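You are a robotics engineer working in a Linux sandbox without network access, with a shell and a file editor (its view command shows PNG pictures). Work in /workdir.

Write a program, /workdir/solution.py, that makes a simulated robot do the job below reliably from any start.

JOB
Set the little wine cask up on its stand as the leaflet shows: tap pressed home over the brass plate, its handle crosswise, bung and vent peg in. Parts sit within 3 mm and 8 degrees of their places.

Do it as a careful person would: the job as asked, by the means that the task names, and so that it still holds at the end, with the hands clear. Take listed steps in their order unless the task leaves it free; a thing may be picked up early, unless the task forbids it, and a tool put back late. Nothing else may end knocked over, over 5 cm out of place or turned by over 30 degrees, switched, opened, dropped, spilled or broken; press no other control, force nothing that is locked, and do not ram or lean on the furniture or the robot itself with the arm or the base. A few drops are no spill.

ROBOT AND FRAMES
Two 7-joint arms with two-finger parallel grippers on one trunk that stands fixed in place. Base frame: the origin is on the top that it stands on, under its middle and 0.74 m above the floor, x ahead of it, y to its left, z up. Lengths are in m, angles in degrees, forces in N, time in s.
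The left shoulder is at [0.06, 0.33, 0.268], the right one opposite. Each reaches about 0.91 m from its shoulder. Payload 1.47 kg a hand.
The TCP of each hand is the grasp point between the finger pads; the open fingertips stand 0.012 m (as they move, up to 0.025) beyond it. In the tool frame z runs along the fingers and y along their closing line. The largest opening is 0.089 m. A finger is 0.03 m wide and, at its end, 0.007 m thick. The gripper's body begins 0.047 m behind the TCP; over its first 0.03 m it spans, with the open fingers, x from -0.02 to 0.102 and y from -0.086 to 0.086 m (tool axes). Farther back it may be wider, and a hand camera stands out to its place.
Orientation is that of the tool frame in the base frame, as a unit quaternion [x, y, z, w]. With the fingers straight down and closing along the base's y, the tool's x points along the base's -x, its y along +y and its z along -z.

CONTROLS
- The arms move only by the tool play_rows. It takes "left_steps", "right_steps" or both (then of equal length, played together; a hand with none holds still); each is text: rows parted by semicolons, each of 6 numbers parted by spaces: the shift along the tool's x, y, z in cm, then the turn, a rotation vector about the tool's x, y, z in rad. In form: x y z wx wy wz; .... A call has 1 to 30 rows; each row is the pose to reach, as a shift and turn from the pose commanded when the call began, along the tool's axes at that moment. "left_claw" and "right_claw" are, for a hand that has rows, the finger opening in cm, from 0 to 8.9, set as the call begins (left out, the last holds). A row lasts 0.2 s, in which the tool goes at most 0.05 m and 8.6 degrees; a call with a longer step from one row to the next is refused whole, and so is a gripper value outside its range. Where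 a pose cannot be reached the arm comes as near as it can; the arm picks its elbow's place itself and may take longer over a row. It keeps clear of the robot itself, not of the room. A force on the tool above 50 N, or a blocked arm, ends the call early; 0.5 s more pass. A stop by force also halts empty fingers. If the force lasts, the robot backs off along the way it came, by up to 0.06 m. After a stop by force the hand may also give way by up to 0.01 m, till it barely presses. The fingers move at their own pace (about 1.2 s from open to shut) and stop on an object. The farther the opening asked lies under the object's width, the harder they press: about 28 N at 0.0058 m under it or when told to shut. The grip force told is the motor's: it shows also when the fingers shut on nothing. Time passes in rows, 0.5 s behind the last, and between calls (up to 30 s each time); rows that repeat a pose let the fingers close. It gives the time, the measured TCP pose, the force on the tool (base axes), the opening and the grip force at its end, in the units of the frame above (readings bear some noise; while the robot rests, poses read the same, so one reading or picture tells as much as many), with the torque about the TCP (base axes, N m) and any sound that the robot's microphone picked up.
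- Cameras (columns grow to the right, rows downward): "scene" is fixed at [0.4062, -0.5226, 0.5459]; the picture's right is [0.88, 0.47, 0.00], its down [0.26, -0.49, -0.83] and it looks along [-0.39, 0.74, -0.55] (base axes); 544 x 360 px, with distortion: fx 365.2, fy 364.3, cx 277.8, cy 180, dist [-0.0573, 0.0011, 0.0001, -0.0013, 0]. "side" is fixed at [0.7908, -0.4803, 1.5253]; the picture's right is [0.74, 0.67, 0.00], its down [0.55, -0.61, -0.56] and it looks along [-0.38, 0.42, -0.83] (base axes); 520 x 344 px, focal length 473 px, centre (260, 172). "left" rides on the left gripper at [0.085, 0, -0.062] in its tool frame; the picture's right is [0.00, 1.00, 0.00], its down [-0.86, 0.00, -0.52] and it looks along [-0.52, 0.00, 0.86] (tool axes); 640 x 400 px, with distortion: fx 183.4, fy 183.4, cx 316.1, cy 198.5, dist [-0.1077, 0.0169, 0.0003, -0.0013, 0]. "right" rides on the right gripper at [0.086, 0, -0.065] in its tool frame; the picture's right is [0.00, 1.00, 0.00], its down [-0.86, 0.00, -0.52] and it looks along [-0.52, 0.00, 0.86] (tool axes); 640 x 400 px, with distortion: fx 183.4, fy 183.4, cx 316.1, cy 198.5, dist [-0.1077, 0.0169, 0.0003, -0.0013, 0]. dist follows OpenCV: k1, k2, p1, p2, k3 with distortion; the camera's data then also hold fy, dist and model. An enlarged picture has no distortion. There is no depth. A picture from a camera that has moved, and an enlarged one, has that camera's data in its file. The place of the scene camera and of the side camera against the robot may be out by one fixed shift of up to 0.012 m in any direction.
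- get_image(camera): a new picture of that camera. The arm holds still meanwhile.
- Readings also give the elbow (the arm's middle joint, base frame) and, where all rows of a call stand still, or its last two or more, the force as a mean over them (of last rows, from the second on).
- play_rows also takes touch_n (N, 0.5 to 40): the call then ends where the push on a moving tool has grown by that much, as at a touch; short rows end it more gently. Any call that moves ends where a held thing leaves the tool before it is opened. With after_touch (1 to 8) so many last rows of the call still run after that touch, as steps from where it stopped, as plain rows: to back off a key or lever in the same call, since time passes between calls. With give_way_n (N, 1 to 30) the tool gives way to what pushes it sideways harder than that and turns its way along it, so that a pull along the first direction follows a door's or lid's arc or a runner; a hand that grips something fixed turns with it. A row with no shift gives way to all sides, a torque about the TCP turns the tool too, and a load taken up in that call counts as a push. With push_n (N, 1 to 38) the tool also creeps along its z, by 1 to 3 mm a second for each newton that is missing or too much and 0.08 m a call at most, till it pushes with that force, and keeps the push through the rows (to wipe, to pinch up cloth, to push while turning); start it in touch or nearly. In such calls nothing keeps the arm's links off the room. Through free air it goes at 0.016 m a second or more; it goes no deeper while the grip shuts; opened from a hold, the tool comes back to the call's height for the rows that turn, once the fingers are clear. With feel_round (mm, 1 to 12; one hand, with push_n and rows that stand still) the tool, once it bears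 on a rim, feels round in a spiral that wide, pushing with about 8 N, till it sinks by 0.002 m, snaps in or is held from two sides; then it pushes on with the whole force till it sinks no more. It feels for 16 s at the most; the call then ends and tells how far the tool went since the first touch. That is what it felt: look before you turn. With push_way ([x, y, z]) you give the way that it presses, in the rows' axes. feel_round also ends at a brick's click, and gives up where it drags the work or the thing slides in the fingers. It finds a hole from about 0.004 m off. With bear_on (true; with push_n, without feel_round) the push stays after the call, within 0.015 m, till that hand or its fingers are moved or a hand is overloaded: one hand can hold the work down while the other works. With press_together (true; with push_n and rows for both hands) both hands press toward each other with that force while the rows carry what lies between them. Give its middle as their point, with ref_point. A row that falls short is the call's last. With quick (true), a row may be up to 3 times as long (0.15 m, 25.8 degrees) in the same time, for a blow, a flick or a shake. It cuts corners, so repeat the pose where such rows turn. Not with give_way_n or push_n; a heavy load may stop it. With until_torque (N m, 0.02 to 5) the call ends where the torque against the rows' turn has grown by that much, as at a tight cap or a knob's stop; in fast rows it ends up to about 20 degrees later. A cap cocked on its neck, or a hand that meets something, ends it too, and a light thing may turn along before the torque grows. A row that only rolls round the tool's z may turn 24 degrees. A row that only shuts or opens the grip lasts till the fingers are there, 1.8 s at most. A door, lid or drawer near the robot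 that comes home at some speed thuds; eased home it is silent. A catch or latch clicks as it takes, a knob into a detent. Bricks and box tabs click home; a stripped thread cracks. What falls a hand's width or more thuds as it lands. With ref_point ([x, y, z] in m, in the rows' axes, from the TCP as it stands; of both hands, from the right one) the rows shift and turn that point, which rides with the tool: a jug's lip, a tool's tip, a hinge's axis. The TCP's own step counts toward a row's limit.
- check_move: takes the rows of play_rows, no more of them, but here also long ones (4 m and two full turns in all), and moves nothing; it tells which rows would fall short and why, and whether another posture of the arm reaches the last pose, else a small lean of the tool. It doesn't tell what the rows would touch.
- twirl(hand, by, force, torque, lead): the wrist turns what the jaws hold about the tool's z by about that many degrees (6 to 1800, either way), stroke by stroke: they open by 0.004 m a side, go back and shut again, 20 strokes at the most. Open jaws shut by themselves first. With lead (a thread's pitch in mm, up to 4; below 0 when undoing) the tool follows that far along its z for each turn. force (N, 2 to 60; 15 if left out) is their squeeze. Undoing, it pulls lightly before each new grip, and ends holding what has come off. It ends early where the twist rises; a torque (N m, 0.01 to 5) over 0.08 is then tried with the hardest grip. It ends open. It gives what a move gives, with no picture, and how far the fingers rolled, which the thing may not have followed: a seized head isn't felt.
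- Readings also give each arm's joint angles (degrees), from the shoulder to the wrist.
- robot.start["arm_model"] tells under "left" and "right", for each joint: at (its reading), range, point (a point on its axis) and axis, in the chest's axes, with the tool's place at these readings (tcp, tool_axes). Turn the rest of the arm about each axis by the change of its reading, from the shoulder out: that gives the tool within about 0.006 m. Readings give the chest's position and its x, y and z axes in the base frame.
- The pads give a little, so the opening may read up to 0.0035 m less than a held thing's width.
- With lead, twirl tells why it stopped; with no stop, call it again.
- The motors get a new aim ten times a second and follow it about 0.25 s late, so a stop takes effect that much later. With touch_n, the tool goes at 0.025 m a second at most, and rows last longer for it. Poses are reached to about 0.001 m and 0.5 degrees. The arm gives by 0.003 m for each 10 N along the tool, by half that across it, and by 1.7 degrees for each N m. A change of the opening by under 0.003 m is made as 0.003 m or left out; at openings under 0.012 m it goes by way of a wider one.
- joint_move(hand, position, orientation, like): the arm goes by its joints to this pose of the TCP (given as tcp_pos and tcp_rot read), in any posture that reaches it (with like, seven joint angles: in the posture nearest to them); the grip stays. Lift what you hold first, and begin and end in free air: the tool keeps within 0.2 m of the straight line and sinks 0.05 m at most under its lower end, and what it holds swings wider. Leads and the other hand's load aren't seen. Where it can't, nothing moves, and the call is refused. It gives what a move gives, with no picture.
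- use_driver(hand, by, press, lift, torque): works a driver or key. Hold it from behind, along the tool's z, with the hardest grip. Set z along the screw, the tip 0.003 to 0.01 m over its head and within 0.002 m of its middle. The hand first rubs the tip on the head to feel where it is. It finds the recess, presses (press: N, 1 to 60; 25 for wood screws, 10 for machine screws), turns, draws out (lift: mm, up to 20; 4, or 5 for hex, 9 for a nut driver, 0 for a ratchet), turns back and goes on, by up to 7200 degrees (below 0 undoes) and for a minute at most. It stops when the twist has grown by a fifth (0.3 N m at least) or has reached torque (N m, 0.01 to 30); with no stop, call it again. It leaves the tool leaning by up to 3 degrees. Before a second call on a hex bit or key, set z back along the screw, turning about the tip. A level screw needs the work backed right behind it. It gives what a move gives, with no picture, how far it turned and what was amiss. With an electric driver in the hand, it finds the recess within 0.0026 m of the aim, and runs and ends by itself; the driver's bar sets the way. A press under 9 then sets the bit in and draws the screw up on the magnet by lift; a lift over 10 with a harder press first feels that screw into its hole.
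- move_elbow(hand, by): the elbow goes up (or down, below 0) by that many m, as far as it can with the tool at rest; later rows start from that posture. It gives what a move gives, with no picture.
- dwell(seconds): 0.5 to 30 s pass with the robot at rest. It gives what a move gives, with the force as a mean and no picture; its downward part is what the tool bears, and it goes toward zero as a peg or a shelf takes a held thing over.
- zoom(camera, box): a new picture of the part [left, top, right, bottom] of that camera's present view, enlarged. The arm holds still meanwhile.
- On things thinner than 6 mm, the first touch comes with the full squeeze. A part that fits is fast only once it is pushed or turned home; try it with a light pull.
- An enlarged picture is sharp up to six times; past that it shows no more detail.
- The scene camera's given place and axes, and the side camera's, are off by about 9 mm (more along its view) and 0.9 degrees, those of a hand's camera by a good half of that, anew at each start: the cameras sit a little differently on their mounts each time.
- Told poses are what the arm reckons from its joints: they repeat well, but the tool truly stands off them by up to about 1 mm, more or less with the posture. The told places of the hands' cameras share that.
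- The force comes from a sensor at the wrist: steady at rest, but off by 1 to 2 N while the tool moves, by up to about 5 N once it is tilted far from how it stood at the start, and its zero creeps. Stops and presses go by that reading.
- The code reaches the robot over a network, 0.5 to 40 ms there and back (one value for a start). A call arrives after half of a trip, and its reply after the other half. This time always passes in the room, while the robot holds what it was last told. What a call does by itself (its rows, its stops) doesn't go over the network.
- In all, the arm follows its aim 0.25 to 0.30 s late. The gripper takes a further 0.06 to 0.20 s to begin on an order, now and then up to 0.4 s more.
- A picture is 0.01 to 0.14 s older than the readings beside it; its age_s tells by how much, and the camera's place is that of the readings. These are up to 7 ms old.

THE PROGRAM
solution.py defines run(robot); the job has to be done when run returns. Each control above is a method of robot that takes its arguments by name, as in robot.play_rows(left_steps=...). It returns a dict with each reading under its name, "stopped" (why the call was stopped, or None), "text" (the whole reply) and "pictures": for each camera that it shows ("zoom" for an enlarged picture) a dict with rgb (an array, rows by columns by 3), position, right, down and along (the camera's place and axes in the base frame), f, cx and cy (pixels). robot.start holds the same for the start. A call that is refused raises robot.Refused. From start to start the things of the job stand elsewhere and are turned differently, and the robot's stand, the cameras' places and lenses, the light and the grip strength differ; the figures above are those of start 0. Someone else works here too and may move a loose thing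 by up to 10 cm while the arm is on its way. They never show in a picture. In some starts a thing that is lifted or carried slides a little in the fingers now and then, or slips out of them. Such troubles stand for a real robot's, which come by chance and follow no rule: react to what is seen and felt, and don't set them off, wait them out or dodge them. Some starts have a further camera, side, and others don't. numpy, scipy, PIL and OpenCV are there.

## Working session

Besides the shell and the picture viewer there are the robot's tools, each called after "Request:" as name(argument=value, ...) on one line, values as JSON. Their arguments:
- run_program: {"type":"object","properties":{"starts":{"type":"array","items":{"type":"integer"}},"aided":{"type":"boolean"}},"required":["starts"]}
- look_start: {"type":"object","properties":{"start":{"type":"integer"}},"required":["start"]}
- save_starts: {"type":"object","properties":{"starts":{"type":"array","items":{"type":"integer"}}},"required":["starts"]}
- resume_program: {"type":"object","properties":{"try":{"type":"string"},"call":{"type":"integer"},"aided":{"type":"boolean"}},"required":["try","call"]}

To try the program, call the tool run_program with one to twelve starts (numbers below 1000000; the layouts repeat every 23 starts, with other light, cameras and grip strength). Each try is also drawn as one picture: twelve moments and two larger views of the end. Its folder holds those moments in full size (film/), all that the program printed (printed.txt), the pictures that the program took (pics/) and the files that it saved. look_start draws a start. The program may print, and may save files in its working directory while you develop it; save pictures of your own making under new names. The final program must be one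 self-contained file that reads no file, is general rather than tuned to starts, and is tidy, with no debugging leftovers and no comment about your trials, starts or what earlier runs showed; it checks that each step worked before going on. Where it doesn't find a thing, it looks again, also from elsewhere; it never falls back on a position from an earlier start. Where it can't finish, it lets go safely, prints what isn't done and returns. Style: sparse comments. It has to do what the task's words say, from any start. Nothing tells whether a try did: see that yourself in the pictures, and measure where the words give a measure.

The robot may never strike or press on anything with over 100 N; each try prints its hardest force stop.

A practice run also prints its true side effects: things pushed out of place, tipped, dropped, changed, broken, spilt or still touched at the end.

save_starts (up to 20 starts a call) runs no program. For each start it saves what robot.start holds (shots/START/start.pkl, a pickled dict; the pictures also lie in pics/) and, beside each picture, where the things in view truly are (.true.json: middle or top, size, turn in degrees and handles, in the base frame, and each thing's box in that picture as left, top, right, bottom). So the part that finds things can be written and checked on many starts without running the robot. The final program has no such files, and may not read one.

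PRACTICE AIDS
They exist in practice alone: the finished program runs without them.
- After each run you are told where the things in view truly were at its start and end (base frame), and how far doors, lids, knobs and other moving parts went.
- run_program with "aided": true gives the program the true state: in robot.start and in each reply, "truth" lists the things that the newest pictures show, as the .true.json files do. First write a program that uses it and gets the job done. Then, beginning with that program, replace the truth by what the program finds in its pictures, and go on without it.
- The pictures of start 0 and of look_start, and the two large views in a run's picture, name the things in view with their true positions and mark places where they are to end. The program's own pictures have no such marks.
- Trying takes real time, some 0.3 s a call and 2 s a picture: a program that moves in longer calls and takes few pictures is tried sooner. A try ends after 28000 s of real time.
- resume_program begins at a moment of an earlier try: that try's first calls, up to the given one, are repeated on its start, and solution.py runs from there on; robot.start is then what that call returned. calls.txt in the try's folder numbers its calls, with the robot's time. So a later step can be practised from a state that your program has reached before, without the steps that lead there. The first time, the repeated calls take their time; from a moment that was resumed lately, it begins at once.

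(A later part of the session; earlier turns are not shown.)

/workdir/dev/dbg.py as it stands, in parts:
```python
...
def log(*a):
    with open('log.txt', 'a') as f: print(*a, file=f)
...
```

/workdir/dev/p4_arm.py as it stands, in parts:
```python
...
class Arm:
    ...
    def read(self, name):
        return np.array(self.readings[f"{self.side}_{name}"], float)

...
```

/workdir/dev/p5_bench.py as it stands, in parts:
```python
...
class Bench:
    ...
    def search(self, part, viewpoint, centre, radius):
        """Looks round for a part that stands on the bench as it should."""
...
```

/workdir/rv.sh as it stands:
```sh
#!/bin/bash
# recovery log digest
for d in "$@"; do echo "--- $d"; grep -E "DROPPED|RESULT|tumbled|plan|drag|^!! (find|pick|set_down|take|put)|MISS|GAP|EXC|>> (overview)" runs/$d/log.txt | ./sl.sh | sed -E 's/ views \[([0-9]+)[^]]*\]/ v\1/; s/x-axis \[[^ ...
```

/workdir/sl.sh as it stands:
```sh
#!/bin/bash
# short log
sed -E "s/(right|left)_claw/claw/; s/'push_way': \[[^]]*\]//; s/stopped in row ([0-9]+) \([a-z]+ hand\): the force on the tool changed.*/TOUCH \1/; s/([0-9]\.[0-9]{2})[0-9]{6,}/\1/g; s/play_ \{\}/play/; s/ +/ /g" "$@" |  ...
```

```bash
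cd /workdir; grep -n ">> set_tap" runs/039_start8/log.txt | head; sed -n '/>> set_tap/,$p' runs/039_start8/log.txt | grep -E "see|MISS|HEARD|>>|!!|==" | ./sl.sh | cut -c1-190 | head -50
```

```text
507:>> set_tap  #473
588:>> set_tap  #547
606:>> set_tap  #562
624:>> set_tap  #577
642:>> set_tap  #592
660:>> set_tap  #607
678:>> set_tap  #622
>> set_tap #473
>> brace #473
 see v475 cask (203.0 81.0 104.1 | yaw 106.19 tilt 0.55) m 0.87 moved [0.17 -0.18 0.21 | -0.03 -0.01 0.01] fit320
 see v476 base (195.9 105.0 -0.0 | yaw 106.38 tilt 0.03) m 0.92 moved [0.51 -0.27 -0.00 | -0.03 0.01 0.00] fit321
>> insert_tap #481
 see v486 cask head (202.3 80.6 103.1 | yaw 106.19 tilt 0.41) m 0.90 moved [-0.19 0.84 -0.95 | 0.29 0.07 0.00] fit323
>> take tap #486
 see v492 tap (174.7 366.4 30.2 | yaw 90.07 tilt 1.94) m 0.85 moved [0.87 0.26 -0.72 | 0.03 -0.09 -0.06] fit324
 see v502 held tap (167.3 200.1 84.8 | yaw 106.11 tilt 0.57) m 0.89 moved [-0.27 -0.11 -0.08 | -0.27 -0.04 0.25] fit325
>> drive_tap #505
 see v536 cask head (202.3 79.2 103.2 | yaw 106.20 tilt 0.39) m 0.88 moved [-1.36 0.32 0.16 | 0.00 0.03 0.01] fit353
 see v537 tap (175.6 174.4 82.6 | yaw 105.25 tilt 3.85) m 0.92 moved [2.67 -0.87 -1.34 | 2.09 3.61 -1.01] fit354
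 see v541 cask head (202.2 79.7 103.3 | yaw 106.18 tilt 0.35) m 0.89 moved [0.46 0.07 0.04 | -0.00 0.04 -0.02] fit356
 see v542 tap (175.8 174.3 82.3 | yaw 105.46 tilt 3.79) m 0.93 moved [2.15 -1.11 -1.54 | 2.09 3.50 -0.79] fit357
 see v546 cask head (201.8 79.4 103.6 | yaw 106.19 tilt 0.24) m 0.91 moved [-0.12 0.39 0.26 | -0.00 0.11 0.01] fit359
 see v547 tap (175.6 173.8 82.3 | yaw 105.43 tilt 3.66) m 0.91 moved [1.86 -1.14 -1.70 | 2.10 3.23 -0.82] fit360
!! set_tap the tap does not sit right
== after set_tap #547 saddle [0.26 -0.50 -1.09 | 0.19 0.37 -0.20] saddle [0.09 -1.02 -0.69 | -0.12 0.51 -0.30] rail [-0.50 -0.84 -0.45 | -0.07 0.08 0.10] cask [-1.19 1.50 -0.44 | 0.02 -0.24 
>> set_tap #547
 see v551 cask head (202.2 79.0 103.4 | yaw 106.19 tilt 0.21) m 0.87 moved [-0.55 -0.24 -0.19 | -0.00 0.04 0.00] fit362
 see v552 tap (175.5 174.0 82.4 | yaw 105.32 tilt 3.85) m 0.92 moved [2.66 -0.87 -1.31 | 2.10 3.42 -0.93] fit363
 see v556 cask head (202.2 79.6 103.7 | yaw 106.16 tilt 0.19) m 0.89 moved [0.58 -0.19 0.32 | -0.00 0.01 -0.03] fit365
 see v557 tap (175.8 174.3 82.5 | yaw 105.51 tilt 3.83) m 0.94 moved [2.23 -0.95 -1.53 | 2.12 3.36 -0.71] fit366
 see v561 cask head (201.9 79.4 103.7 | yaw 106.19 tilt 0.10) m 0.93 moved [-0.10 0.36 0.01 | -0.00 0.09 0.02] fit368
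 see v562 tap (175.6 173.8 82.2 | yaw 105.45 tilt 3.69) m 0.91 moved [1.97 -1.07 -1.63 | 2.15 3.08 -0.80] fit369
!! set_tap the tap does not sit right
== after set_tap #562 saddle [0.26 -0.50 -1.09 | 0.19 0.37 -0.20] saddle [0.09 -1.02 -0.69 | -0.12 0.51 -0.30] rail [-0.50 -0.84 -0.45 | -0.07 0.08 0.10] cask [-1.26 1.42 -0.30 | 0.02 -0.10 
>> set_tap #562
 see v566 cask head (202.1 79.5 103.5 | yaw 106.19 tilt 0.10) m 0.87 moved [0.01 -0.25 -0.16 | 0.00 0.01 -0.00] fit371
 see v567 tap (175.4 174.4 82.5 | yaw 105.27 tilt 3.85) m 0.93 moved [2.57 -0.81 -1.17 | 2.09 3.32 -0.98] fit372
 see v571 cask head (202.1 79.7 103.9 | yaw 106.16 tilt 0.10) m 0.90 moved [0.21 -0.03 0.35 | 0.00 0.00 -0.03] fit374
 see v572 tap (175.7 174.2 82.7 | yaw 105.54 tilt 3.82) m 0.93 moved [2.14 -1.00 -1.38 | 2.07 3.29 -0.67] fit375
 see v576 cask head (202.1 79.4 103.7 | yaw 106.19 tilt 0.03) m 0.94 moved [-0.23 0.10 -0.23 | -0.00 0.07 0.04] fit377
 see v577 tap (175.8 173.7 82.2 | yaw 105.51 tilt 3.74) m 0.93 moved [1.88 -1.02 -1.46 | 2.18 3.04 -0.74] fit378
!! set_tap the tap does not sit right
== after set_tap #577 saddle [0.26 -0.50 -1.09 | 0.19 0.37 -0.20] saddle [0.09 -1.02 -0.69 | -0.12 0.51 -0.30] rail [-0.50 -0.84 -0.45 | -0.07 0.08 0.10] cask [-1.27 1.25 -0.35 | 0.02 -0.02 
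>> set_tap #577
 see v581 cask head (202.2 79.3 103.7 | yaw 106.19 tilt 0.03) m 0.87 moved [-0.17 -0.05 0.05 | 0.00 -0.01 -0.00] fit380
 see v582 tap (175.6 174.2 82.6 | yaw 105.34 tilt 3.90) m 0.91 moved [2.54 -0.97 -1.14 | 2.07 3.31 -0.92] fit381
 see v586 cask head (202.1 79.3 104.0 | yaw 106.18 tilt 0.03) m 0.90 moved [0.08 0.03 0.25 | 0.00 0.01 -0.01] fit383
 see v587 tap (175.7 174.0 82.6 | yaw 105.51 tilt 3.78) m 0.93 moved [2.27 -1.01 -1.40 | 2.08 3.15 -0.73] fit384
 see v591 cask head (202.4 79.6 103.7 | yaw 106.19 tilt 0.05) m 0.94 moved [0.17 -0.30 -0.24 | 0.00 0.06 0.01] fit386
 see v592 tap (175.9 173.8 82.4 | yaw 105.50 tilt 3.61) m 0.90 moved [1.83 -0.86 -1.21 | 2.15 2.83 -0.74] fit387
!! set_tap the tap does not sit right
== after set_tap #592 saddle [0.26 -0.50 -1.09 | 0.19 0.37 -0.20] saddle [0.09 -1.02 -0.69 | -0.12 0.51 -0.30] rail [-0.50 -0.84 -0.45 | -0.07 0.08 0.10] cask [-1.19 0.92 -0.28 | 0.02 0.04 -
>> set_tap #592
 see v596 cask head (202.2 79.2 103.9 | yaw 106.20 tilt 0.04) m 0.87 moved [-0.30 0.28 0.20 | 0.00 -0.01 0.01] fit388
 see v597 tap (175.6 174.1 82.8 | yaw 105.28 tilt 3.84) m 0.92 moved [2.58 -0.93 -1.10 | 2.07 3.18 -0.97] fit389
 see v601 cask head (202.3 79.5 104.0 | yaw 106.19 tilt 0.05) m 0.90 moved [0.19 -0.20 0.05 | 0.00 0.01 -0.01] fit391
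 see v602 tap (175.8 174.0 82.5 | yaw 105.53 tilt 3.87) m 0.95 moved [2.21 -0.94 -1.40 | 2.14 3.17 -0.72] fit392
```

```bash
cd /workdir; ./rv.sh 039_start3 | tail -30; ./rv.sh 039_start162 039_start144 039_start2 039_start8 039_start11 039_start14 039_start19 | grep -E "^---|RESULT|DROPPED"
```

```text
--- 039_start3
>> overview #49
DROPPED saddle above (209 -118 25 -90 1) #71
 tumbled saddle v76 spot [ 209 -117 0 ] r 57 -> (210 -131 -0 -90 0) m91 21.6s
 tumbled saddle v88 spot [ 210 -131 -0] r 24 -> (209 -131 -1 -90 0) m88 17.6s
RESULT ok saddle calls 71-99
DROPPED rail transit (259 -46 65 98 0) #155
 tumbled rail v160 spot [259 -45 0 ] r 66 -> (259 -44 0 97 0) m95 13.0s
 tumbled rail v172 spot [259 -44 0] r 27 -> (259 -44 0 97 0) m96 13.9s
RESULT ok rail calls 155-183
 EXC #221 right play_rows (59 150 217 -0 179) the cask left the fingers None 
 tumbled cask v226 spot [ 59 151 0 ] r 74 -> (59 155 58 89 1) m91 40.1s
 tumbled cask v238 spot [ 59 155 6 ] r 29 -> (59 155 58 -90 1) m90 33.7s
RESULT ok cask calls 221-249
>> overview #272
 EXC #445 left joint_move (270 338 241 75 179) the vent peg left the fingers None snapthud, thud
 tumbled vent peg v456 spot [270 338 0 ] r 36 -> (235 341 17 92 110) m44 7.5s
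>> overview #464
 tumbled vent peg v480 spot [223 477 0 ] r 36 -> (221 474 13 90 14) m39 8.0s
 tumbled vent peg v492 spot [223 419 0 ] r 36 -> (202 415 11 -177 106) m45 8.0s
 tumbled vent peg v504 spot [223 367 0 ] r 36 -> (242 335 7 -175 80) m52 9.5s
 tumbled vent peg v518 spot [285 110 0 ] r 36 -> (269 99 25 160 113) m39 6.9s
 tumbled vent peg v530 spot [201 -53 0 ] r 36 -> (220 -76 30 9 140) m42 7.1s
 tumbled vent peg v543 spot [223 525 0 ] r 36 -> (209 556 9 -178 100) m44 6.9s
 tumbled vent peg v556 spot [204 324 0 ] r 36 -> (225 340 25 90 65) m51 7.2s
 tumbled vent peg v568 spot [225 340 17] r 18 -> (242 338 7 -177 78) m44 6.1s
!! find the vent peg has fallen and was not found
RESULT fail vent peg calls 445-576 the vent peg has fallen and was not found
--- 039_start162
DROPPED saddle above (90 -115 53 -88 5) #93
RESULT ok saddle calls 93-121
DROPPED rail transit (230 -13 69 95 6) #156
RESULT ok rail calls 156-184
--- 039_start144
DROPPED saddle transit (210 -25 28 -62 5) #78
RESULT ok saddle calls 78-106
DROPPED rail transit (267 -59 69 128 6) #166
RESULT ok rail calls 166-314
--- 039_start2
DROPPED saddle transit (210 -82 73 -103 7) #75
RESULT ok saddle calls 75-221
DROPPED rail transit (252 -25 57 110 7) #279
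RESULT ok rail calls 279-428
--- 039_start8
DROPPED saddle transit (168 -10 65 -85 7) #76
RESULT ok saddle calls 76-160
DROPPED rail transit (217 -90 42 66 8) #216
RESULT ok rail calls 216-366
RESULT ok rail calls 373-401
--- 039_start11
DROPPED saddle above (159 -115 69 -92 3) #76
RESULT ok saddle calls 76-170
DROPPED rail transit (227 -68 72 97 8) #228
RESULT ok rail calls 228-256
--- 039_start14
DROPPED saddle above (152 -122 68 -87 3) #71
RESULT ok saddle calls 71-156
DROPPED rail transit (220 -34 42 97 8) #214
RESULT ok rail calls 214-365
RESULT ok cask calls 399-461
--- 039_start19
DROPPED saddle transit (154 -79 55 -97 2) #96
RESULT ok saddle calls 96-180
DROPPED rail above (269 -172 28 88 8) #214
RESULT ok rail calls 214-360
```

```bash
cd /workdir; sed -n '/>> take tap/,/#537/p' runs/039_start8/log.txt | ./sl.sh | cut -c1-200 | head -70
```

```text
>> take tap #486
 #487 t=984.6 l play (168.1 201.1 223.4 | yaw 96.32 tilt 170.65) F [ 0. -0.1 0.1] M [-0.01 -0.01 0.02] op 28.8/0N 
 #488 t=986.2 l joint {} (257.8 259.8 223.0 | yaw 88.81 tilt 170.08) F [-0.1 -0.2 0.2] M [ 0. -0.02 0.03] op 28.8/0N [ 75. -37. -44. 140. 163. -64. -48.]
 #489 t=987.4 l joint {} (269.5 316.1 222.8 | yaw 84.67 tilt 167.17) F [-0.1 0. -0.1] M [-0.03 -0.01 0.02] op 28.8/0N [ 67. -38. -52. 138. 162. -67. -67.]
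 #490 t=988.7 l joint {} (176.7 378.8 223.6 | yaw 80.18 tilt 163.96) F [ 0. -0.2 0.2] M [0.02 0.01 0.01] op 28.8/0N [ 39. -54. -44. 149. 162. -76. -86.]
 #491 t=990.7 l play (176.8 378.4 97.7 | yaw 80.20 tilt 163.79) F [-0.3 -0.3 -0.1] M [ 0.01 -0.03 0.03] op 28.8/0N 
 see v492 tap (174.7 366.4 30.2 | yaw 90.07 tilt 1.94) m 0.85 moved [0.87 0.26 -0.72 | 0.03 -0.09 -0.06] fit324
 #493 t=992.1 l play (176.7 377.9 72.3 | yaw 80.03 tilt 163.79) F [-0.2 -0.1 0.5] M [ 0.03 -0.04 0.03] op 28.8/0N 
 #494 t=993.8 l play_ {'touch_n': 5} (176.6 377.9 47.2 | yaw 80.05 tilt 163.86) F [-0.1 -0.4 0.1] M [ 0.05 -0.02 0.01] op 28.8/0N 
 #495 t=995.4 l play_ {'claw': 0} (176.6 377.9 47.0 | yaw 80.05 tilt 163.86) F [-0.1 -0.4 0.4] M [ 0.05 -0.01 0. ] op 18.0/28N 
 #496 t=997.7 l play_ {'touch_n': 15} (176.5 378.1 72.1 | yaw 80.11 tilt 163.88) F [-0.3 -0.1 -0.3] M [ 0.01 -0.03 0.03] op 18.0/28N 
 #497 t=999.9 l play (176.4 377.1 217.4 | yaw 80.21 tilt 163.86) F [-0.2 0.1 -0.7] M [-0.04 -0.03 0.03] op 18.0/28N 
 #498 t=1001.3 l joint {} (269.8 318.3 217.1 | yaw 84.62 tilt 166.21) F [-0.3 0.1 -0.1] M [-0.02 -0.05 0.04] op 18.0/28N [ 66. -39. -52. 139. 162. -65. -69.]
 #499 t=1002.4 l joint {} (259.5 265.0 217.1 | yaw 88.40 tilt 167.57) F [ 0.3 0. -0.5] M [-0.01 0.04 0.02] op 18.0/28N [ 72. -38. -45. 142. 163. -62. -51.]
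 #500 t=1004.0 l joint {} (166.3 210.7 217.0 | yaw 95.89 tilt 166.34) F [ 0.1 -0.2 -0.3] M [0.03 0.01 0. ] op 18.0/28N [ 84. -51. -24. 154. 164. -62. -11.]
 #501 t=1005.7 l play (166.0 211.3 102.1 | yaw 95.90 tilt 166.26) F [-0.1 0.1 -0.8] M [-0.04 -0.01 0.03] op 18.0/28N 
 see v502 held tap (167.3 200.1 84.8 | yaw 106.11 tilt 0.57) m 0.89 moved [-0.27 -0.11 -0.08 | -0.27 -0.04 0.25] fit325
 #503 t=1011.9 l play (169.9 199.2 101.0 | yaw 95.95 tilt 166.19) F [ 0.1 0. -0.2] M [-0.01 0.02 0.02] op 18.0/28N 
 #504 t=1015.9 l play_ {'touch_n': 4} (173.9 185.6 101.0 | yaw 96.10 tilt 166.11) F [-0.2 1.5 0.6] M [0. 0.03 0.02] op 18.0/28N TOUCH 18
 #505 t=1017.3 l play_ {'claw': 2.6} (173.9 185.6 101.0 | yaw 96.10 tilt 166.11) F [0.2 0.1 0.2] M [-0.02 0.02 0.02] op 26.0/0N 
>> drive_tap #505
 #506 t=1018.8 l play (169.3 206.8 103.8 | yaw 95.95 tilt 170.34) F [ 0.2 -0.2 0.2] M [0.02 0.02 0.02] op 26.0/0N 
 #507 t=1020.4 l play_ {'claw': 0} (169.3 206.9 103.8 | yaw 95.95 tilt 170.34) F [ 0. -0.3 0.3] M [0.03 0. 0.02] op 0.0/23N 
 #508 t=1022.6 l play_ {'touch_n': 3} (170.4 201.2 103.2 | yaw 95.95 tilt 170.34) F [-0.3 1.6 0.2] M [-0.05 -0.01 0.01] op 0.0/23N TOUCH 9
 #509 t=1023.6 l play (170.2 201.3 102.9 | yaw 96.03 tilt 170.59) F [-0.9 4.7 1.3] M [0.05 0. 0.02] op 0.0/22N 
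 #510 t=1024.5 l play (170.1 201.1 102.6 | yaw 96.04 tilt 170.83) F [-1.5 6.6 1.5] M [0.06 0.01 0.02] op 0.0/23N 
 #511 t=1025.5 l play (170.5 200.7 102.3 | yaw 96.04 tilt 171.08) F [-2.3 10.3 1.6] M [0.18 0.03 0.04] op 0.0/22N 
 #512 t=1026.4 l play (170.2 200.0 102.3 | yaw 96.05 tilt 171.40) F [-2.4 13.7 1.5] M [0.26 0.08 0.04] op 0.0/23N 
 #513 t=1028.2 l play (170.1 199.3 102.1 | yaw 96.13 tilt 171.57) F [-2.9 15.5 2. ] M [0.22 0.08 0.03] op 0.0/23N 
 #514 t=1029.8 l play (169.8 199.3 101.8 | yaw 96.13 tilt 171.81) F [-4.1 16.9 2.2] M [0.29 0.05 0.04] op 0.0/22N 
 #515 t=1030.8 l play (170.2 199.2 101.8 | yaw 96.13 tilt 172.21) F [-4.5 20.9 2.5] M [0.4 0.11 0.03] op 0.0/22N 
 #516 t=1031.8 l play (170.1 198.9 101.6 | yaw 96.14 tilt 172.29) F [-5. 24.1 5.2] M [0.41 0.09 0.04] op 0.0/22N 
 #517 t=1032.7 l play (170.1 198.9 101.6 | yaw 96.14 tilt 172.45) F [-5.6 25.8 3.9] M [0.46 0.07 0.05] op 0.0/22N 
 #518 t=1033.7 l play (169.9 198.6 101.6 | yaw 96.13 tilt 172.86) F [-5.4 30.4 5.3] M [0.5 0.09 0.06] op 0.0/22N 
 #519 t=1034.7 l play (170.0 198.5 101.6 | yaw 96.05 tilt 173.02) F [-7.3 33.8 6.9] M [0.55 0.12 0.04] op 0.0/22N 
 #520 t=1035.6 l play (170.0 198.2 101.5 | yaw 96.22 tilt 173.26) F [-6.7 36.9 9.9] M [0.55 0.13 0.06] op 0.0/22N 
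 #521 t=1036.6 l play (170.3 198.1 101.7 | yaw 96.22 tilt 173.50) F [-8.8 40.4 11. ] M [0.61 0.14 0.04] op 0.0/22N 
 #522 t=1037.5 l play (170.4 198.2 101.7 | yaw 96.22 tilt 173.57) F [-8.7 40.4 11.1] M [0.65 0.16 0.04] op 0.0/22N 
 #523 t=1038.5 l play (170.3 198.0 101.7 | yaw 96.22 tilt 173.73) F [-8. 43.8 12.1] M [0.67 0.18 0.06] op 0.0/22N 
 #524 t=1039.4 l play (170.1 197.7 101.7 | yaw 96.22 tilt 173.97) F [-10.3 45. 12.4] M [0.68 0.16 0.04] op 0.0/22N 
 #525 t=1040.4 l play (170.1 197.8 101.5 | yaw 96.22 tilt 173.41) F [-8.7 35.2 7.2] M [0.63 0.17 0.02] op 0.0/22N 
 #526 t=1041.3 l play (170.2 198.0 101.4 | yaw 96.22 tilt 172.94) F [-7.4 28.4 5.1] M [0.53 0.16 0.02] op 0.0/22N 
 #527 t=1042.3 l play (170.3 198.5 101.7 | yaw 96.21 tilt 172.13) F [-4.8 19.5 2.2] M [0.39 0.09 0.04] op 0.0/22N 
 #528 t=1043.2 l play (170.6 198.6 102.2 | yaw 96.21 tilt 171.40) F [-3.4 11.7 1.4] M [0.21 0.06 0.02] op 0.0/22N 
 #529 t=1044.8 l play (170.8 200.0 102.9 | yaw 96.12 tilt 170.74) F [-0.3 0.9 0.5] M [0.02 0. 0.03] op 0.0/23N stopped in row 2 (right hand): the held thing left the tool; the commanded pose is now th
 #530 t=1045.7 l play (169.6 204.1 103.1 | yaw 96.12 tilt 170.66) F [-0.1 0. 0.1] M [-0.02 -0.02 0.04] op 0.0/23N 
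 #531 t=1046.9 l play (169.0 205.1 153.4 | yaw 96.19 tilt 170.67) F [ 0. -0.2 0.5] M [ 0.02 -0.01 0.01] op 0.0/23N 
 #532 t=1048.0 r play (230.5 -17.5 98.5 | yaw -74.00 tilt 169.95) F [-0.7 0.5 0.5] M [-0.09 -0.1 -0.01] op 64.8/0N 
 #533 t=1049.6 r play (230.5 -17.3 198.8 | yaw -74.06 tilt 169.96) F [-0.9 0.5 0.2] M [-0.07 -0.13 -0.02] op 64.8/0N 
 #534 t=1051.2 l play_ {'claw': 3.0} (169.1 205.0 153.0 | yaw 96.12 tilt 170.74) F [ 0.1 -0.2 0.3] M [0.01 0. 0.01] op 30.0/0N 
 #535 t=1051.9 l play (170.2 205.5 152.7 | yaw 96.10 tilt 170.33) F [ 0. -0.2 0.4] M [ 0.02 -0.01 0.03] op 30.0/0N 
 see v536 cask head (202.3 79.2 103.2 | yaw 106.20 tilt 0.39) m 0.88 moved [-1.36 0.32 0.16 | 0.00 0.03 0.01] fit353
 see v537 tap (175.6 174.4 82.6 | yaw 105.25 tilt 3.85) m 0.92 moved [2.67 -0.87 -1.34 | 2.09 3.61 -1.01] fit354
 #538 t=1053.9 l play (169.6 205.3 223.9 | yaw 96.10 tilt 170.33) F [-0.3 0. 0. ] M [-0.02 -0.05 0.02] op 30.0/0N 
 #539 t=1055.3 l joint {} (184.4 203.8 223.9 | yaw 71.24 tilt 169.91) F [-0.3 0.1 0.2] M [-0.03 -0.05 0.03] op 30.0/0N [ 90. -42. -33. 147. 164. -64. -40.]
 #540 t=1056.6 l play (184.5 203.4 153.1 | yaw 71.23 tilt 170.01) F [ 0.1 -0.3 0.2] M [0.03 0.01 0.02] op 30.0/0N 
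 see v541 cask head (202.2 79.7 103.3 | yaw 106.18 tilt 0.35) m 0.89 moved [0.46 0.07 0.04 | -0.00 0.04 -0.02] fit356
 see v542 tap (175.8 174.3 82.3 | yaw 105.46 tilt 3.79) m 0.93 moved [2.15 -1.11 -1.54 | 2.09 3.50 -0.79] fit357
 #543 t=1058.5 l play (184.6 203.3 223.4 | yaw 71.21 tilt 169.88) F [ 0. -0.1 0.1] M [0. 0. 0.02] op 30.0/0N 
 #544 t=1059.9 l joint {} (197.3 197.0 223.3 | yaw 46.08 tilt 169.92) F [-0.2 0. -0.1] M [-0.03 -0.03 0.02] op 30.0/0N [ 95. -37. -41. 142. 165. -65. -69.]
 #545 t=1061.2 l play (196.9 197.3 153.0 | yaw 46.26 tilt 170.00) F [-0.3 0.2 0.1] M [-0.06 -0.05 0.04] op 30.0/0N 
 see v546 cask head (201.8 79.4 103.6 | yaw 106.19 tilt 0.24) m 0.91 moved [-0.12 0.39 0.26 | -0.00 0.11 0.01] fit359
 see v547 tap (175.6 173.8 82.3 | yaw 105.43 tilt 3.66) m 0.91 moved [1.86 -1.14 -1.70 | 2.10 3.23 -0.82] fit360
!! set_tap the tap does not sit right
== after set_tap #547 saddle [0.26 -0.50 -1.09 | 0.19 0.37 -0.20] saddle [0.09 -1.02 -0.69 | -0.12 0.51 -0.30] rail [-0.50 -0.84 -0.45 | -0.07 0.08 0.10] cask [-1.19 1.50 -0.44 | 0.02 -0.24 -0.20] tap
>> set_tap #547
 #548 t=1063.1 l play (197.2 197.5 224.0 | yaw 46.25 tilt 169.96) F [ 0. -0.4 0. ] M [0.04 0. 0.02] op 30.0/0N 
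 #549 t=1065.2 l joint {} (169.7 204.6 223.4 | yaw 96.08 tilt 170.07) F [ 0.1 -0.2 -0.1] M [0. 0.01 0.02] op 30.0/0N [ 92. -47. -25. 151. 162. -64. -5.]
 #550 t=1066.5 l play (169.2 204.6 152.6 | yaw 96.08 tilt 170.16) F [-0.2 0. 0.3] M [ 0. -0.04 0.03] op 30.0/0N 
 see v551 cask head (202.2 79.0 103.4 | yaw 106.19 tilt 0.21) m 0.87 moved [-0.55 -0.24 -0.19 | -0.00 0.04 0.00] fit362
```

```bash
cd /workdir; for d in runs/03[5-9]_start*; do awk -v d=$d '/>> drive_tap/{f=1;h="";m=0} f&&/HEARD/{h=h $2 " "} f&&/see v[0-9]+ tap/{print d, "heard:", h, $0; f=0}' $d/log.txt 2>/dev/null | sed -E 's/runs\///; s/see v[0-9]+ tap \([^)]*\)//; s/fit[0-9]+//; s/ +/ /g'; done
```

```text
035_start12 heard: snap m 0.93 moved [0.36 0.27 -0.03 | 0.30 0.33 0.14] 
035_start16 heard: snap m 0.90 moved [0.75 -0.07 0.22 | 0.19 0.32 0.24] 
035_start2 heard: snap m 0.92 moved [-0.08 -0.37 0.09 | 2.65 0.06 -0.21] 
035_start9 heard: snap m 0.92 moved [0.18 0.22 0.18 | 0.70 -0.00 0.33] 
036_start114 heard: snap m 0.91 moved [0.67 0.03 -0.09 | 1.75 0.54 0.09] 
036_start115 heard: snap m 0.88 moved [0.53 0.04 0.10 | 1.21 0.03 0.37] 
036_start116 heard: snap m 0.95 moved [0.28 0.20 -0.06 | 1.62 0.51 0.23] 
036_start117 heard: snap m 0.92 moved [0.25 0.21 -0.05 | 1.21 0.09 0.08] 
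036_start118 heard: snap m 0.91 moved [0.77 0.05 0.01 | 1.24 0.79 -0.15] 
036_start119 heard: snap m 0.93 moved [0.01 0.16 -0.07 | 2.02 0.29 0.18] 
036_start120 heard: snap m 0.91 moved [0.20 0.26 0.12 | 0.64 0.22 0.10] 
036_start121 heard: snap m 0.95 moved [0.13 0.01 0.00 | 1.60 0.58 -0.22] 
036_start122 heard: snap m 0.93 moved [0.82 0.18 -0.04 | 1.53 0.28 0.56] 
036_start123 heard: snap m 0.92 moved [0.88 -0.05 -0.07 | 3.18 0.97 -0.01] 
036_start124 heard: snap m 0.92 moved [0.08 0.57 -0.02 | 1.20 0.42 0.28] 
036_start125 heard: snap m 0.89 moved [0.68 0.53 -0.06 | -0.70 0.22 0.48] 
037_start127 heard: snap m 0.86 moved [1.07 -0.30 -0.19 | 0.97 0.36 0.27] 
037_start128 heard: snap m 0.87 moved [0.93 0.21 0.28 | 1.95 0.62 0.15] 
037_start129 heard: snap m 0.89 moved [0.26 0.53 0.11 | 0.60 0.37 0.18] 
037_start130 heard: snap m 0.87 moved [0.37 0.21 0.28 | 0.66 -0.07 0.34] 
037_start131 heard: snap m 0.90 moved [0.76 0.18 0.27 | 1.00 0.72 0.50] 
037_start133 heard: snap m 0.91 moved [0.69 0.52 0.12 | 0.69 0.93 0.28] 
037_start134 heard: snap m 0.89 moved [0.77 -0.48 0.17 | 2.21 0.39 -0.02] 
037_start135 heard: snap m 0.90 moved [0.44 0.38 0.26 | -0.03 0.31 0.39] 
037_start136 heard: snap m 0.89 moved [0.09 0.38 0.03 | 0.91 0.40 0.03] 
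037_start139 heard: snap m 0.89 moved [0.11 0.14 0.15 | 2.63 0.63 -0.16] 
037_start146 heard: snap m 0.90 moved [0.44 0.09 0.38 | 0.66 0.10 -0.18] 
038_start140 heard: snap m 0.91 moved [0.89 -0.01 0.22 | 1.50 0.46 0.24] 
038_start141 heard: snap m 0.92 moved [0.36 -0.01 0.04 | 0.36 0.37 0.20] 
038_start142 heard: snap m 0.87 moved [0.16 0.31 0.19 | 0.53 0.02 0.29] 
038_start143 heard: snap m 0.89 moved [0.35 -0.38 0.21 | 1.78 -0.08 -0.03] 
038_start144 heard: snap m 0.90 moved [0.57 0.18 0.36 | 2.03 0.10 0.44] 
038_start145 heard: snap m 0.92 moved [0.36 0.30 0.06 | 1.05 0.55 -0.09] 
038_start147 heard: snap m 0.90 moved [0.76 0.20 0.00 | -0.52 0.49 0.33] 
038_start153 heard: snap m 0.91 moved [0.60 0.36 0.36 | 0.39 0.13 0.07] 
038_start155 heard: snap m 0.91 moved [0.37 -0.67 0.29 | 0.72 0.15 -0.43] 
038_start159 heard: snap m 0.85 moved [0.76 -0.47 0.27 | 2.00 0.31 0.21] 
038_start169 heard: snap m 0.91 moved [0.79 -0.34 -0.05 | 2.62 0.75 -0.05] 
039_start11 heard: snap m 0.85 moved [0.43 0.39 0.28 | 2.61 0.33 0.02] 
039_start14 heard: snap m 0.91 moved [0.43 -0.21 0.07 | 2.28 0.55 0.11] 
039_start144 heard: snap m 0.92 moved [0.39 0.39 0.08 | 1.52 0.17 0.41] 
039_start162 heard: snap m 0.90 moved [0.46 0.08 0.10 | 1.75 0.46 0.28] 
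039_start19 heard: snap m 0.88 moved [0.57 -0.21 0.30 | 1.30 0.41 -0.02] 
039_start2 heard: snap m 0.92 moved [0.04 -0.29 0.15 | -0.04 -0.03 -0.30] 
039_start3 heard: snap m 0.88 moved [0.41 -0.46 0.31 | 0.95 -0.04 -0.17] 
039_start8 heard: m 0.92 moved [2.67 -0.87 -1.34 | 2.09 3.61 -1.01] 
```

```bash
cd /workdir; cat > tapstat.py <<'E'
import re,glob,sys,numpy as np
for d in sorted(sum((glob.glob(f'runs/{r}_start*') for r in sys.argv[1:]),[])):
    try: L=open(d+'/log.txt').read().split('\n')
    except: continue
    idx=[i for i,l in enumerate(L) if '>> drive_tap' in l]
    for i in idx:
        rows=[];snap=None
        pre=[l for l in L[max(0,i-3):i] if 'play' in l]
        P=lambda l:np.array([float(x) for x in re.search(r'\(([-\d.]+) ([-\d.]+) ([-\d.]+) \|',l).groups()])
        for l in L[i+1:i+60]:
            if 'HEARD' in l and 'snap' in l and snap is None: snap=len(rows)-1
            if ' r play' in l or 'see' in l: break
            m=re.search(r'F \[([^\]]*)\]',l)
            if m: rows.append((P(l),np.array([float(x) for x in m.group(1).split()]),float(re.search(r'yaw ([-\d.]+)',l).group(1))))
        if len(rows)<4: continue
        a=np.radians(rows[0][2]+10); ax=np.array([np.cos(a),np.sin(a),0]); sd=np.array([-ax[1],ax[0],0])
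        k=snap if snap is not None else int(np.argmax([r[1]@ax for r in rows]))
        ins=(P(pre[0])-P(pre[1]))@ax if len(pre)>1 else 0
        print(d[5:],'ins %.1f'%ins,'touch %.1f dz %.1f'%((rows[0][0]-rows[2][0])@ax,(rows[2][0]-rows[0][0])[2]),'snap' if snap is not None else 'NONE','n',k-2,'travel %.1f'%((rows[2][0]-rows[k][0])@ax),
          'Fbefore ax %.0f sd %.0f z %.0f'%(rows[k-1][1]@ax,rows[k-1][1]@sd,rows[k-1][1][2]),'at ax %.0f z %.0f'%(rows[k][1]@ax,rows[k][1][2]))
E
python3 tapstat.py 036 037 038 039
```

```text
036_start114 ins 14.2 touch 6.6 dz -0.3 snap n 8 travel 3.2 Fbefore ax 25 sd -0 z 1 at ax 29 z 8
036_start115 ins 14.9 touch 4.9 dz -0.1 snap n 5 travel 3.2 Fbefore ax 17 sd -1 z 2 at ax 17 z 7
036_start116 ins 14.1 touch 5.5 dz 0.1 snap n 8 travel 3.5 Fbefore ax 22 sd -1 z 2 at ax 23 z 8
036_start117 ins 16.1 touch 4.4 dz -0.4 snap n 10 travel 4.0 Fbefore ax 26 sd -2 z 4 at ax 28 z 10
036_start118 ins 14.6 touch 5.6 dz 0.0 snap n 8 travel 3.2 Fbefore ax 23 sd -0 z 1 at ax 24 z 5
036_start119 ins 15.3 touch 4.5 dz -0.2 snap n 8 travel 3.9 Fbefore ax 23 sd -1 z 3 at ax 28 z 9
036_start120 ins 14.4 touch 3.5 dz -0.2 snap n 6 travel 4.0 Fbefore ax 19 sd -2 z 1 at ax 18 z 3
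036_start121 ins 15.1 touch 5.1 dz 0.4 snap n 6 travel 2.4 Fbefore ax 14 sd -1 z 0 at ax 18 z 6
036_start122 ins 15.3 touch 4.7 dz 0.2 snap n 6 travel 4.1 Fbefore ax 19 sd -1 z 0 at ax 20 z 4
036_start123 ins 14.6 touch 6.0 dz 0.0 snap n 16 travel 4.5 Fbefore ax 43 sd -4 z 8 at ax 45 z 17
036_start124 ins 15.7 touch 4.4 dz 0.5 snap n 7 travel 2.7 Fbefore ax 20 sd -1 z 0 at ax 23 z 7
036_start125 ins 14.4 touch 5.3 dz -0.4 snap n 5 travel 4.2 Fbefore ax 15 sd -1 z 0 at ax 15 z 4
037_start127 ins 14.3 touch 4.2 dz -0.3 snap n 7 travel 4.0 Fbefore ax 21 sd -2 z 0 at ax 22 z 7
037_start128 ins 13.1 touch 7.6 dz 0.4 snap n 5 travel 3.2 Fbefore ax 15 sd -1 z 1 at ax 16 z 6
037_start129 ins 14.4 touch 7.0 dz -0.7 snap n 5 travel 2.8 Fbefore ax 13 sd -0 z 2 at ax 17 z 7
037_start130 ins 15.5 touch 4.6 dz 0.0 snap n 6 travel 3.5 Fbefore ax 18 sd -1 z 1 at ax 19 z 7
037_start131 ins 13.4 touch 7.4 dz -0.2 snap n 8 travel 3.9 Fbefore ax 25 sd -1 z 2 at ax 27 z 8
037_start133 ins 16.2 touch 5.5 dz -0.4 snap n 9 travel 3.9 Fbefore ax 25 sd -2 z 2 at ax 28 z 9
037_start134 ins 13.5 touch 5.5 dz 0.3 snap n 7 travel 4.8 Fbefore ax 25 sd -2 z 2 at ax 24 z 6
037_start135 ins 15.2 touch 5.6 dz -0.1 snap n 14 travel 3.9 Fbefore ax 24 sd -1 z 1 at ax 27 z 8
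037_start136 ins 15.4 touch 6.0 dz -0.2 snap n 9 travel 3.4 Fbefore ax 23 sd -1 z 1 at ax 2 z 2
037_start139 ins 14.2 touch 6.3 dz 0.6 snap n 11 travel 4.7 Fbefore ax 30 sd -2 z 2 at ax 33 z 12
037_start146 ins 14.8 touch 5.6 dz -0.1 snap n 7 travel 3.1 Fbefore ax 18 sd -2 z 3 at ax 21 z 9
038_start140 ins 14.3 touch 5.1 dz -0.4 snap n 9 travel 2.8 Fbefore ax 20 sd -2 z 1 at ax 25 z 8
038_start141 ins 15.3 touch 6.0 dz -0.3 snap n 7 travel 3.1 Fbefore ax 21 sd -1 z 1 at ax 23 z 6
038_start142 ins 15.6 touch 3.6 dz 0.2 snap n 8 travel 3.8 Fbefore ax 25 sd -1 z 0 at ax 27 z 7
038_start143 ins 14.7 touch 3.7 dz -0.2 snap n 9 travel 3.4 Fbefore ax 26 sd -1 z 1 at ax 28 z 8
038_start144 ins 14.1 touch 5.1 dz -0.3 snap n 7 travel 4.2 Fbefore ax 21 sd -2 z 2 at ax 22 z 7
038_start145 ins 14.5 touch 7.6 dz 0.7 snap n 7 travel 3.3 Fbefore ax 22 sd -1 z 1 at ax 22 z 7
038_start147 ins 15.2 touch 4.6 dz 0.4 snap n 5 travel 3.3 Fbefore ax 16 sd -2 z 0 at ax 15 z 4
038_start153 ins 14.6 touch 5.0 dz -0.1 snap n 12 travel 3.6 Fbefore ax 22 sd -1 z 1 at ax 26 z 8
038_start155 ins 13.7 touch 4.9 dz -0.8 snap n 7 travel 3.4 Fbefore ax 23 sd -2 z 1 at ax 23 z 7
038_start159 ins 13.5 touch 3.9 dz -0.2 snap n 6 travel 4.4 Fbefore ax 19 sd -2 z 1 at ax 19 z 6
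038_start169 ins 13.5 touch 6.5 dz 0.4 snap n 9 travel 3.3 Fbefore ax 24 sd -2 z 3 at ax 26 z 2
039_start11 ins 13.7 touch 6.1 dz 0.1 snap n 7 travel 2.9 Fbefore ax 18 sd -1 z 1 at ax 1 z 0
039_start14 ins 14.9 touch 6.6 dz -0.8 snap n 5 travel 3.4 Fbefore ax 13 sd -1 z 1 at ax 15 z 5
039_start144 ins 14.5 touch 5.2 dz -0.8 snap n 8 travel 3.8 Fbefore ax 23 sd -1 z 2 at ax 25 z 10
039_start162 ins 15.2 touch 4.5 dz 0.4 snap n 9 travel 3.9 Fbefore ax 24 sd -1 z 2 at ax 27 z 8
039_start19 ins 13.6 touch 4.5 dz -0.4 snap n 8 travel 3.4 Fbefore ax 22 sd -0 z 1 at ax 26 z 5
039_start2 ins 16.5 touch 3.9 dz -0.2 snap n 8 travel 3.8 Fbefore ax 20 sd -2 z 2 at ax 23 z 7
039_start3 ins 14.8 touch 6.5 dz -0.2 snap n 9 travel 4.1 Fbefore ax 24 sd -0 z 0 at ax 28 z 4
039_start8 ins 14.2 touch 5.7 dz -0.6 NONE n 16 travel 3.3 Fbefore ax 44 sd -4 z 12 at ax 46 z 12
```

View /workdir/runs/039_start8/v547.jpg

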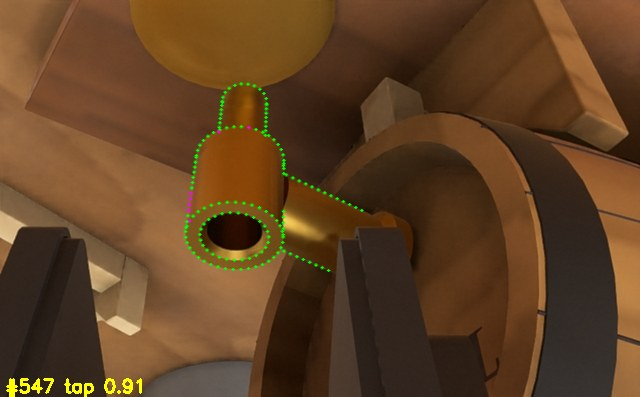

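```bash
cd /workdir; python3 tapstat.py '0[0-3]?' 2>/dev/null | awk '{split($1,a,"_start"); print a[2]+0, $0}' | sort -n -s -k1,1 | awk '$1<100{print $2,$8,$9,$11,$13,"bef",$16,"z",$20,"at",$23,$25}' | column -c 200 | cut -c1-220
```

```text
bash: column: command not found
```

```bash
cd /workdir; python3 tapstat.py '0[0-3]?' 2>&1 | awk '{split($1,a,"_start"); print a[2]+0, $0}' | sort -n -s -k1,1 | awk '$1<100{print $2,$9,"tr",$13,"bef",$16,"z",$20,"at",$23,$25}' | paste - - - | cut -c1-220 | head -50
```

```text
020_start0 snap tr 3.7 bef 23 z 0 at 26 9	021_start0 snap tr 4.6 bef 23 z 2 at 22 6	021_start1 snap tr 3.6 bef 21 z 2 at 22 9
034_start1 snap tr 4.0 bef 29 z 3 at 23 10	019_start2 NONE tr 45.4 bef 26 z 11 at 30 10	020_start2 snap tr 3.8 bef 21 z 3 at 22 6
022_start2 snap tr 3.8 bef 20 z 2 at 23 7	033_start2 snap tr 3.5 bef 21 z 2 at 22 8	035_start2 snap tr 3.4 bef 24 z 3 at 28 13
039_start2 snap tr 3.8 bef 20 z 2 at 23 7	019_start3 NONE tr 47.1 bef 26 z 8 at 31 10	039_start3 snap tr 4.1 bef 24 z 0 at 28 4
021_start4 snap tr 4.3 bef 20 z -0 at 21 4	032_start4 snap tr 4.2 bef 19 z 1 at 18 5	033_start4 snap tr 3.8 bef 20 z 1 at 23 7
020_start5 snap tr 4.8 bef 27 z 2 at 30 6	022_start5 snap tr 5.1 bef 22 z 2 at 22 5	034_start5 snap tr 3.3 bef 25 z 1 at 31 9
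022_start6 snap tr 3.7 bef 25 z 3 at 29 11	032_start6 snap tr 2.8 bef 26 z 3 at 31 11	021_start7 snap tr 2.4 bef 14 z 1 at 17 6
021_start8 snap tr 3.5 bef 19 z 2 at 22 10	032_start8 snap tr 2.5 bef 20 z 2 at 25 11	039_start8 NONE tr 3.3 bef 44 z 12 at 46 12
021_start9 snap tr 2.9 bef 18 z 0 at 20 4	034_start9 snap tr 2.7 bef 18 z -0 at 21 6	035_start9 snap tr 2.5 bef 15 z 1 at 17 6
021_start10 snap tr 3.4 bef 27 z 1 at 29 5	033_start10 snap tr 3.3 bef 24 z 0 at 27 5	021_start11 snap tr 3.1 bef 18 z 1 at 18 7
022_start11 snap tr 4.2 bef 18 z 2 at 19 8	039_start11 snap tr 2.9 bef 18 z 1 at 1 0	021_start12 snap tr 3.1 bef 21 z 1 at 24 4
035_start12 snap tr 2.9 bef 21 z 0 at 23 6	021_start13 snap tr 4.7 bef 18 z 1 at 17 5	033_start13 snap tr 2.2 bef 18 z 1 at 20 8
034_start13 snap tr 3.6 bef 18 z 1 at 17 5	021_start14 snap tr 2.8 bef 15 z 0 at 18 6	039_start14 snap tr 3.4 bef 13 z 1 at 15 5
022_start15 snap tr 3.0 bef 15 z 1 at 18 9	022_start16 snap tr 3.8 bef 15 z 0 at 16 5	035_start16 snap tr 2.9 bef 16 z 0 at 18 4
034_start17 snap tr 3.2 bef 25 z 0 at 28 6	022_start18 snap tr 4.0 bef 22 z 2 at 24 11	022_start18 NONE tr 18.1 bef 40 z 8 at 41 9
022_start18 NONE tr 17.8 bef 43 z 8 at 46 9	022_start19 snap tr 3.6 bef 24 z 2 at 23 6	039_start19 snap tr 3.4 bef 22 z 1 at 26 5
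022_start20 snap tr 3.5 bef 16 z 1 at 17 8	022_start21 snap tr 3.9 bef 17 z 1 at 19 7	025_start31 snap tr 3.0 bef 16 z 1 at 18 8
```

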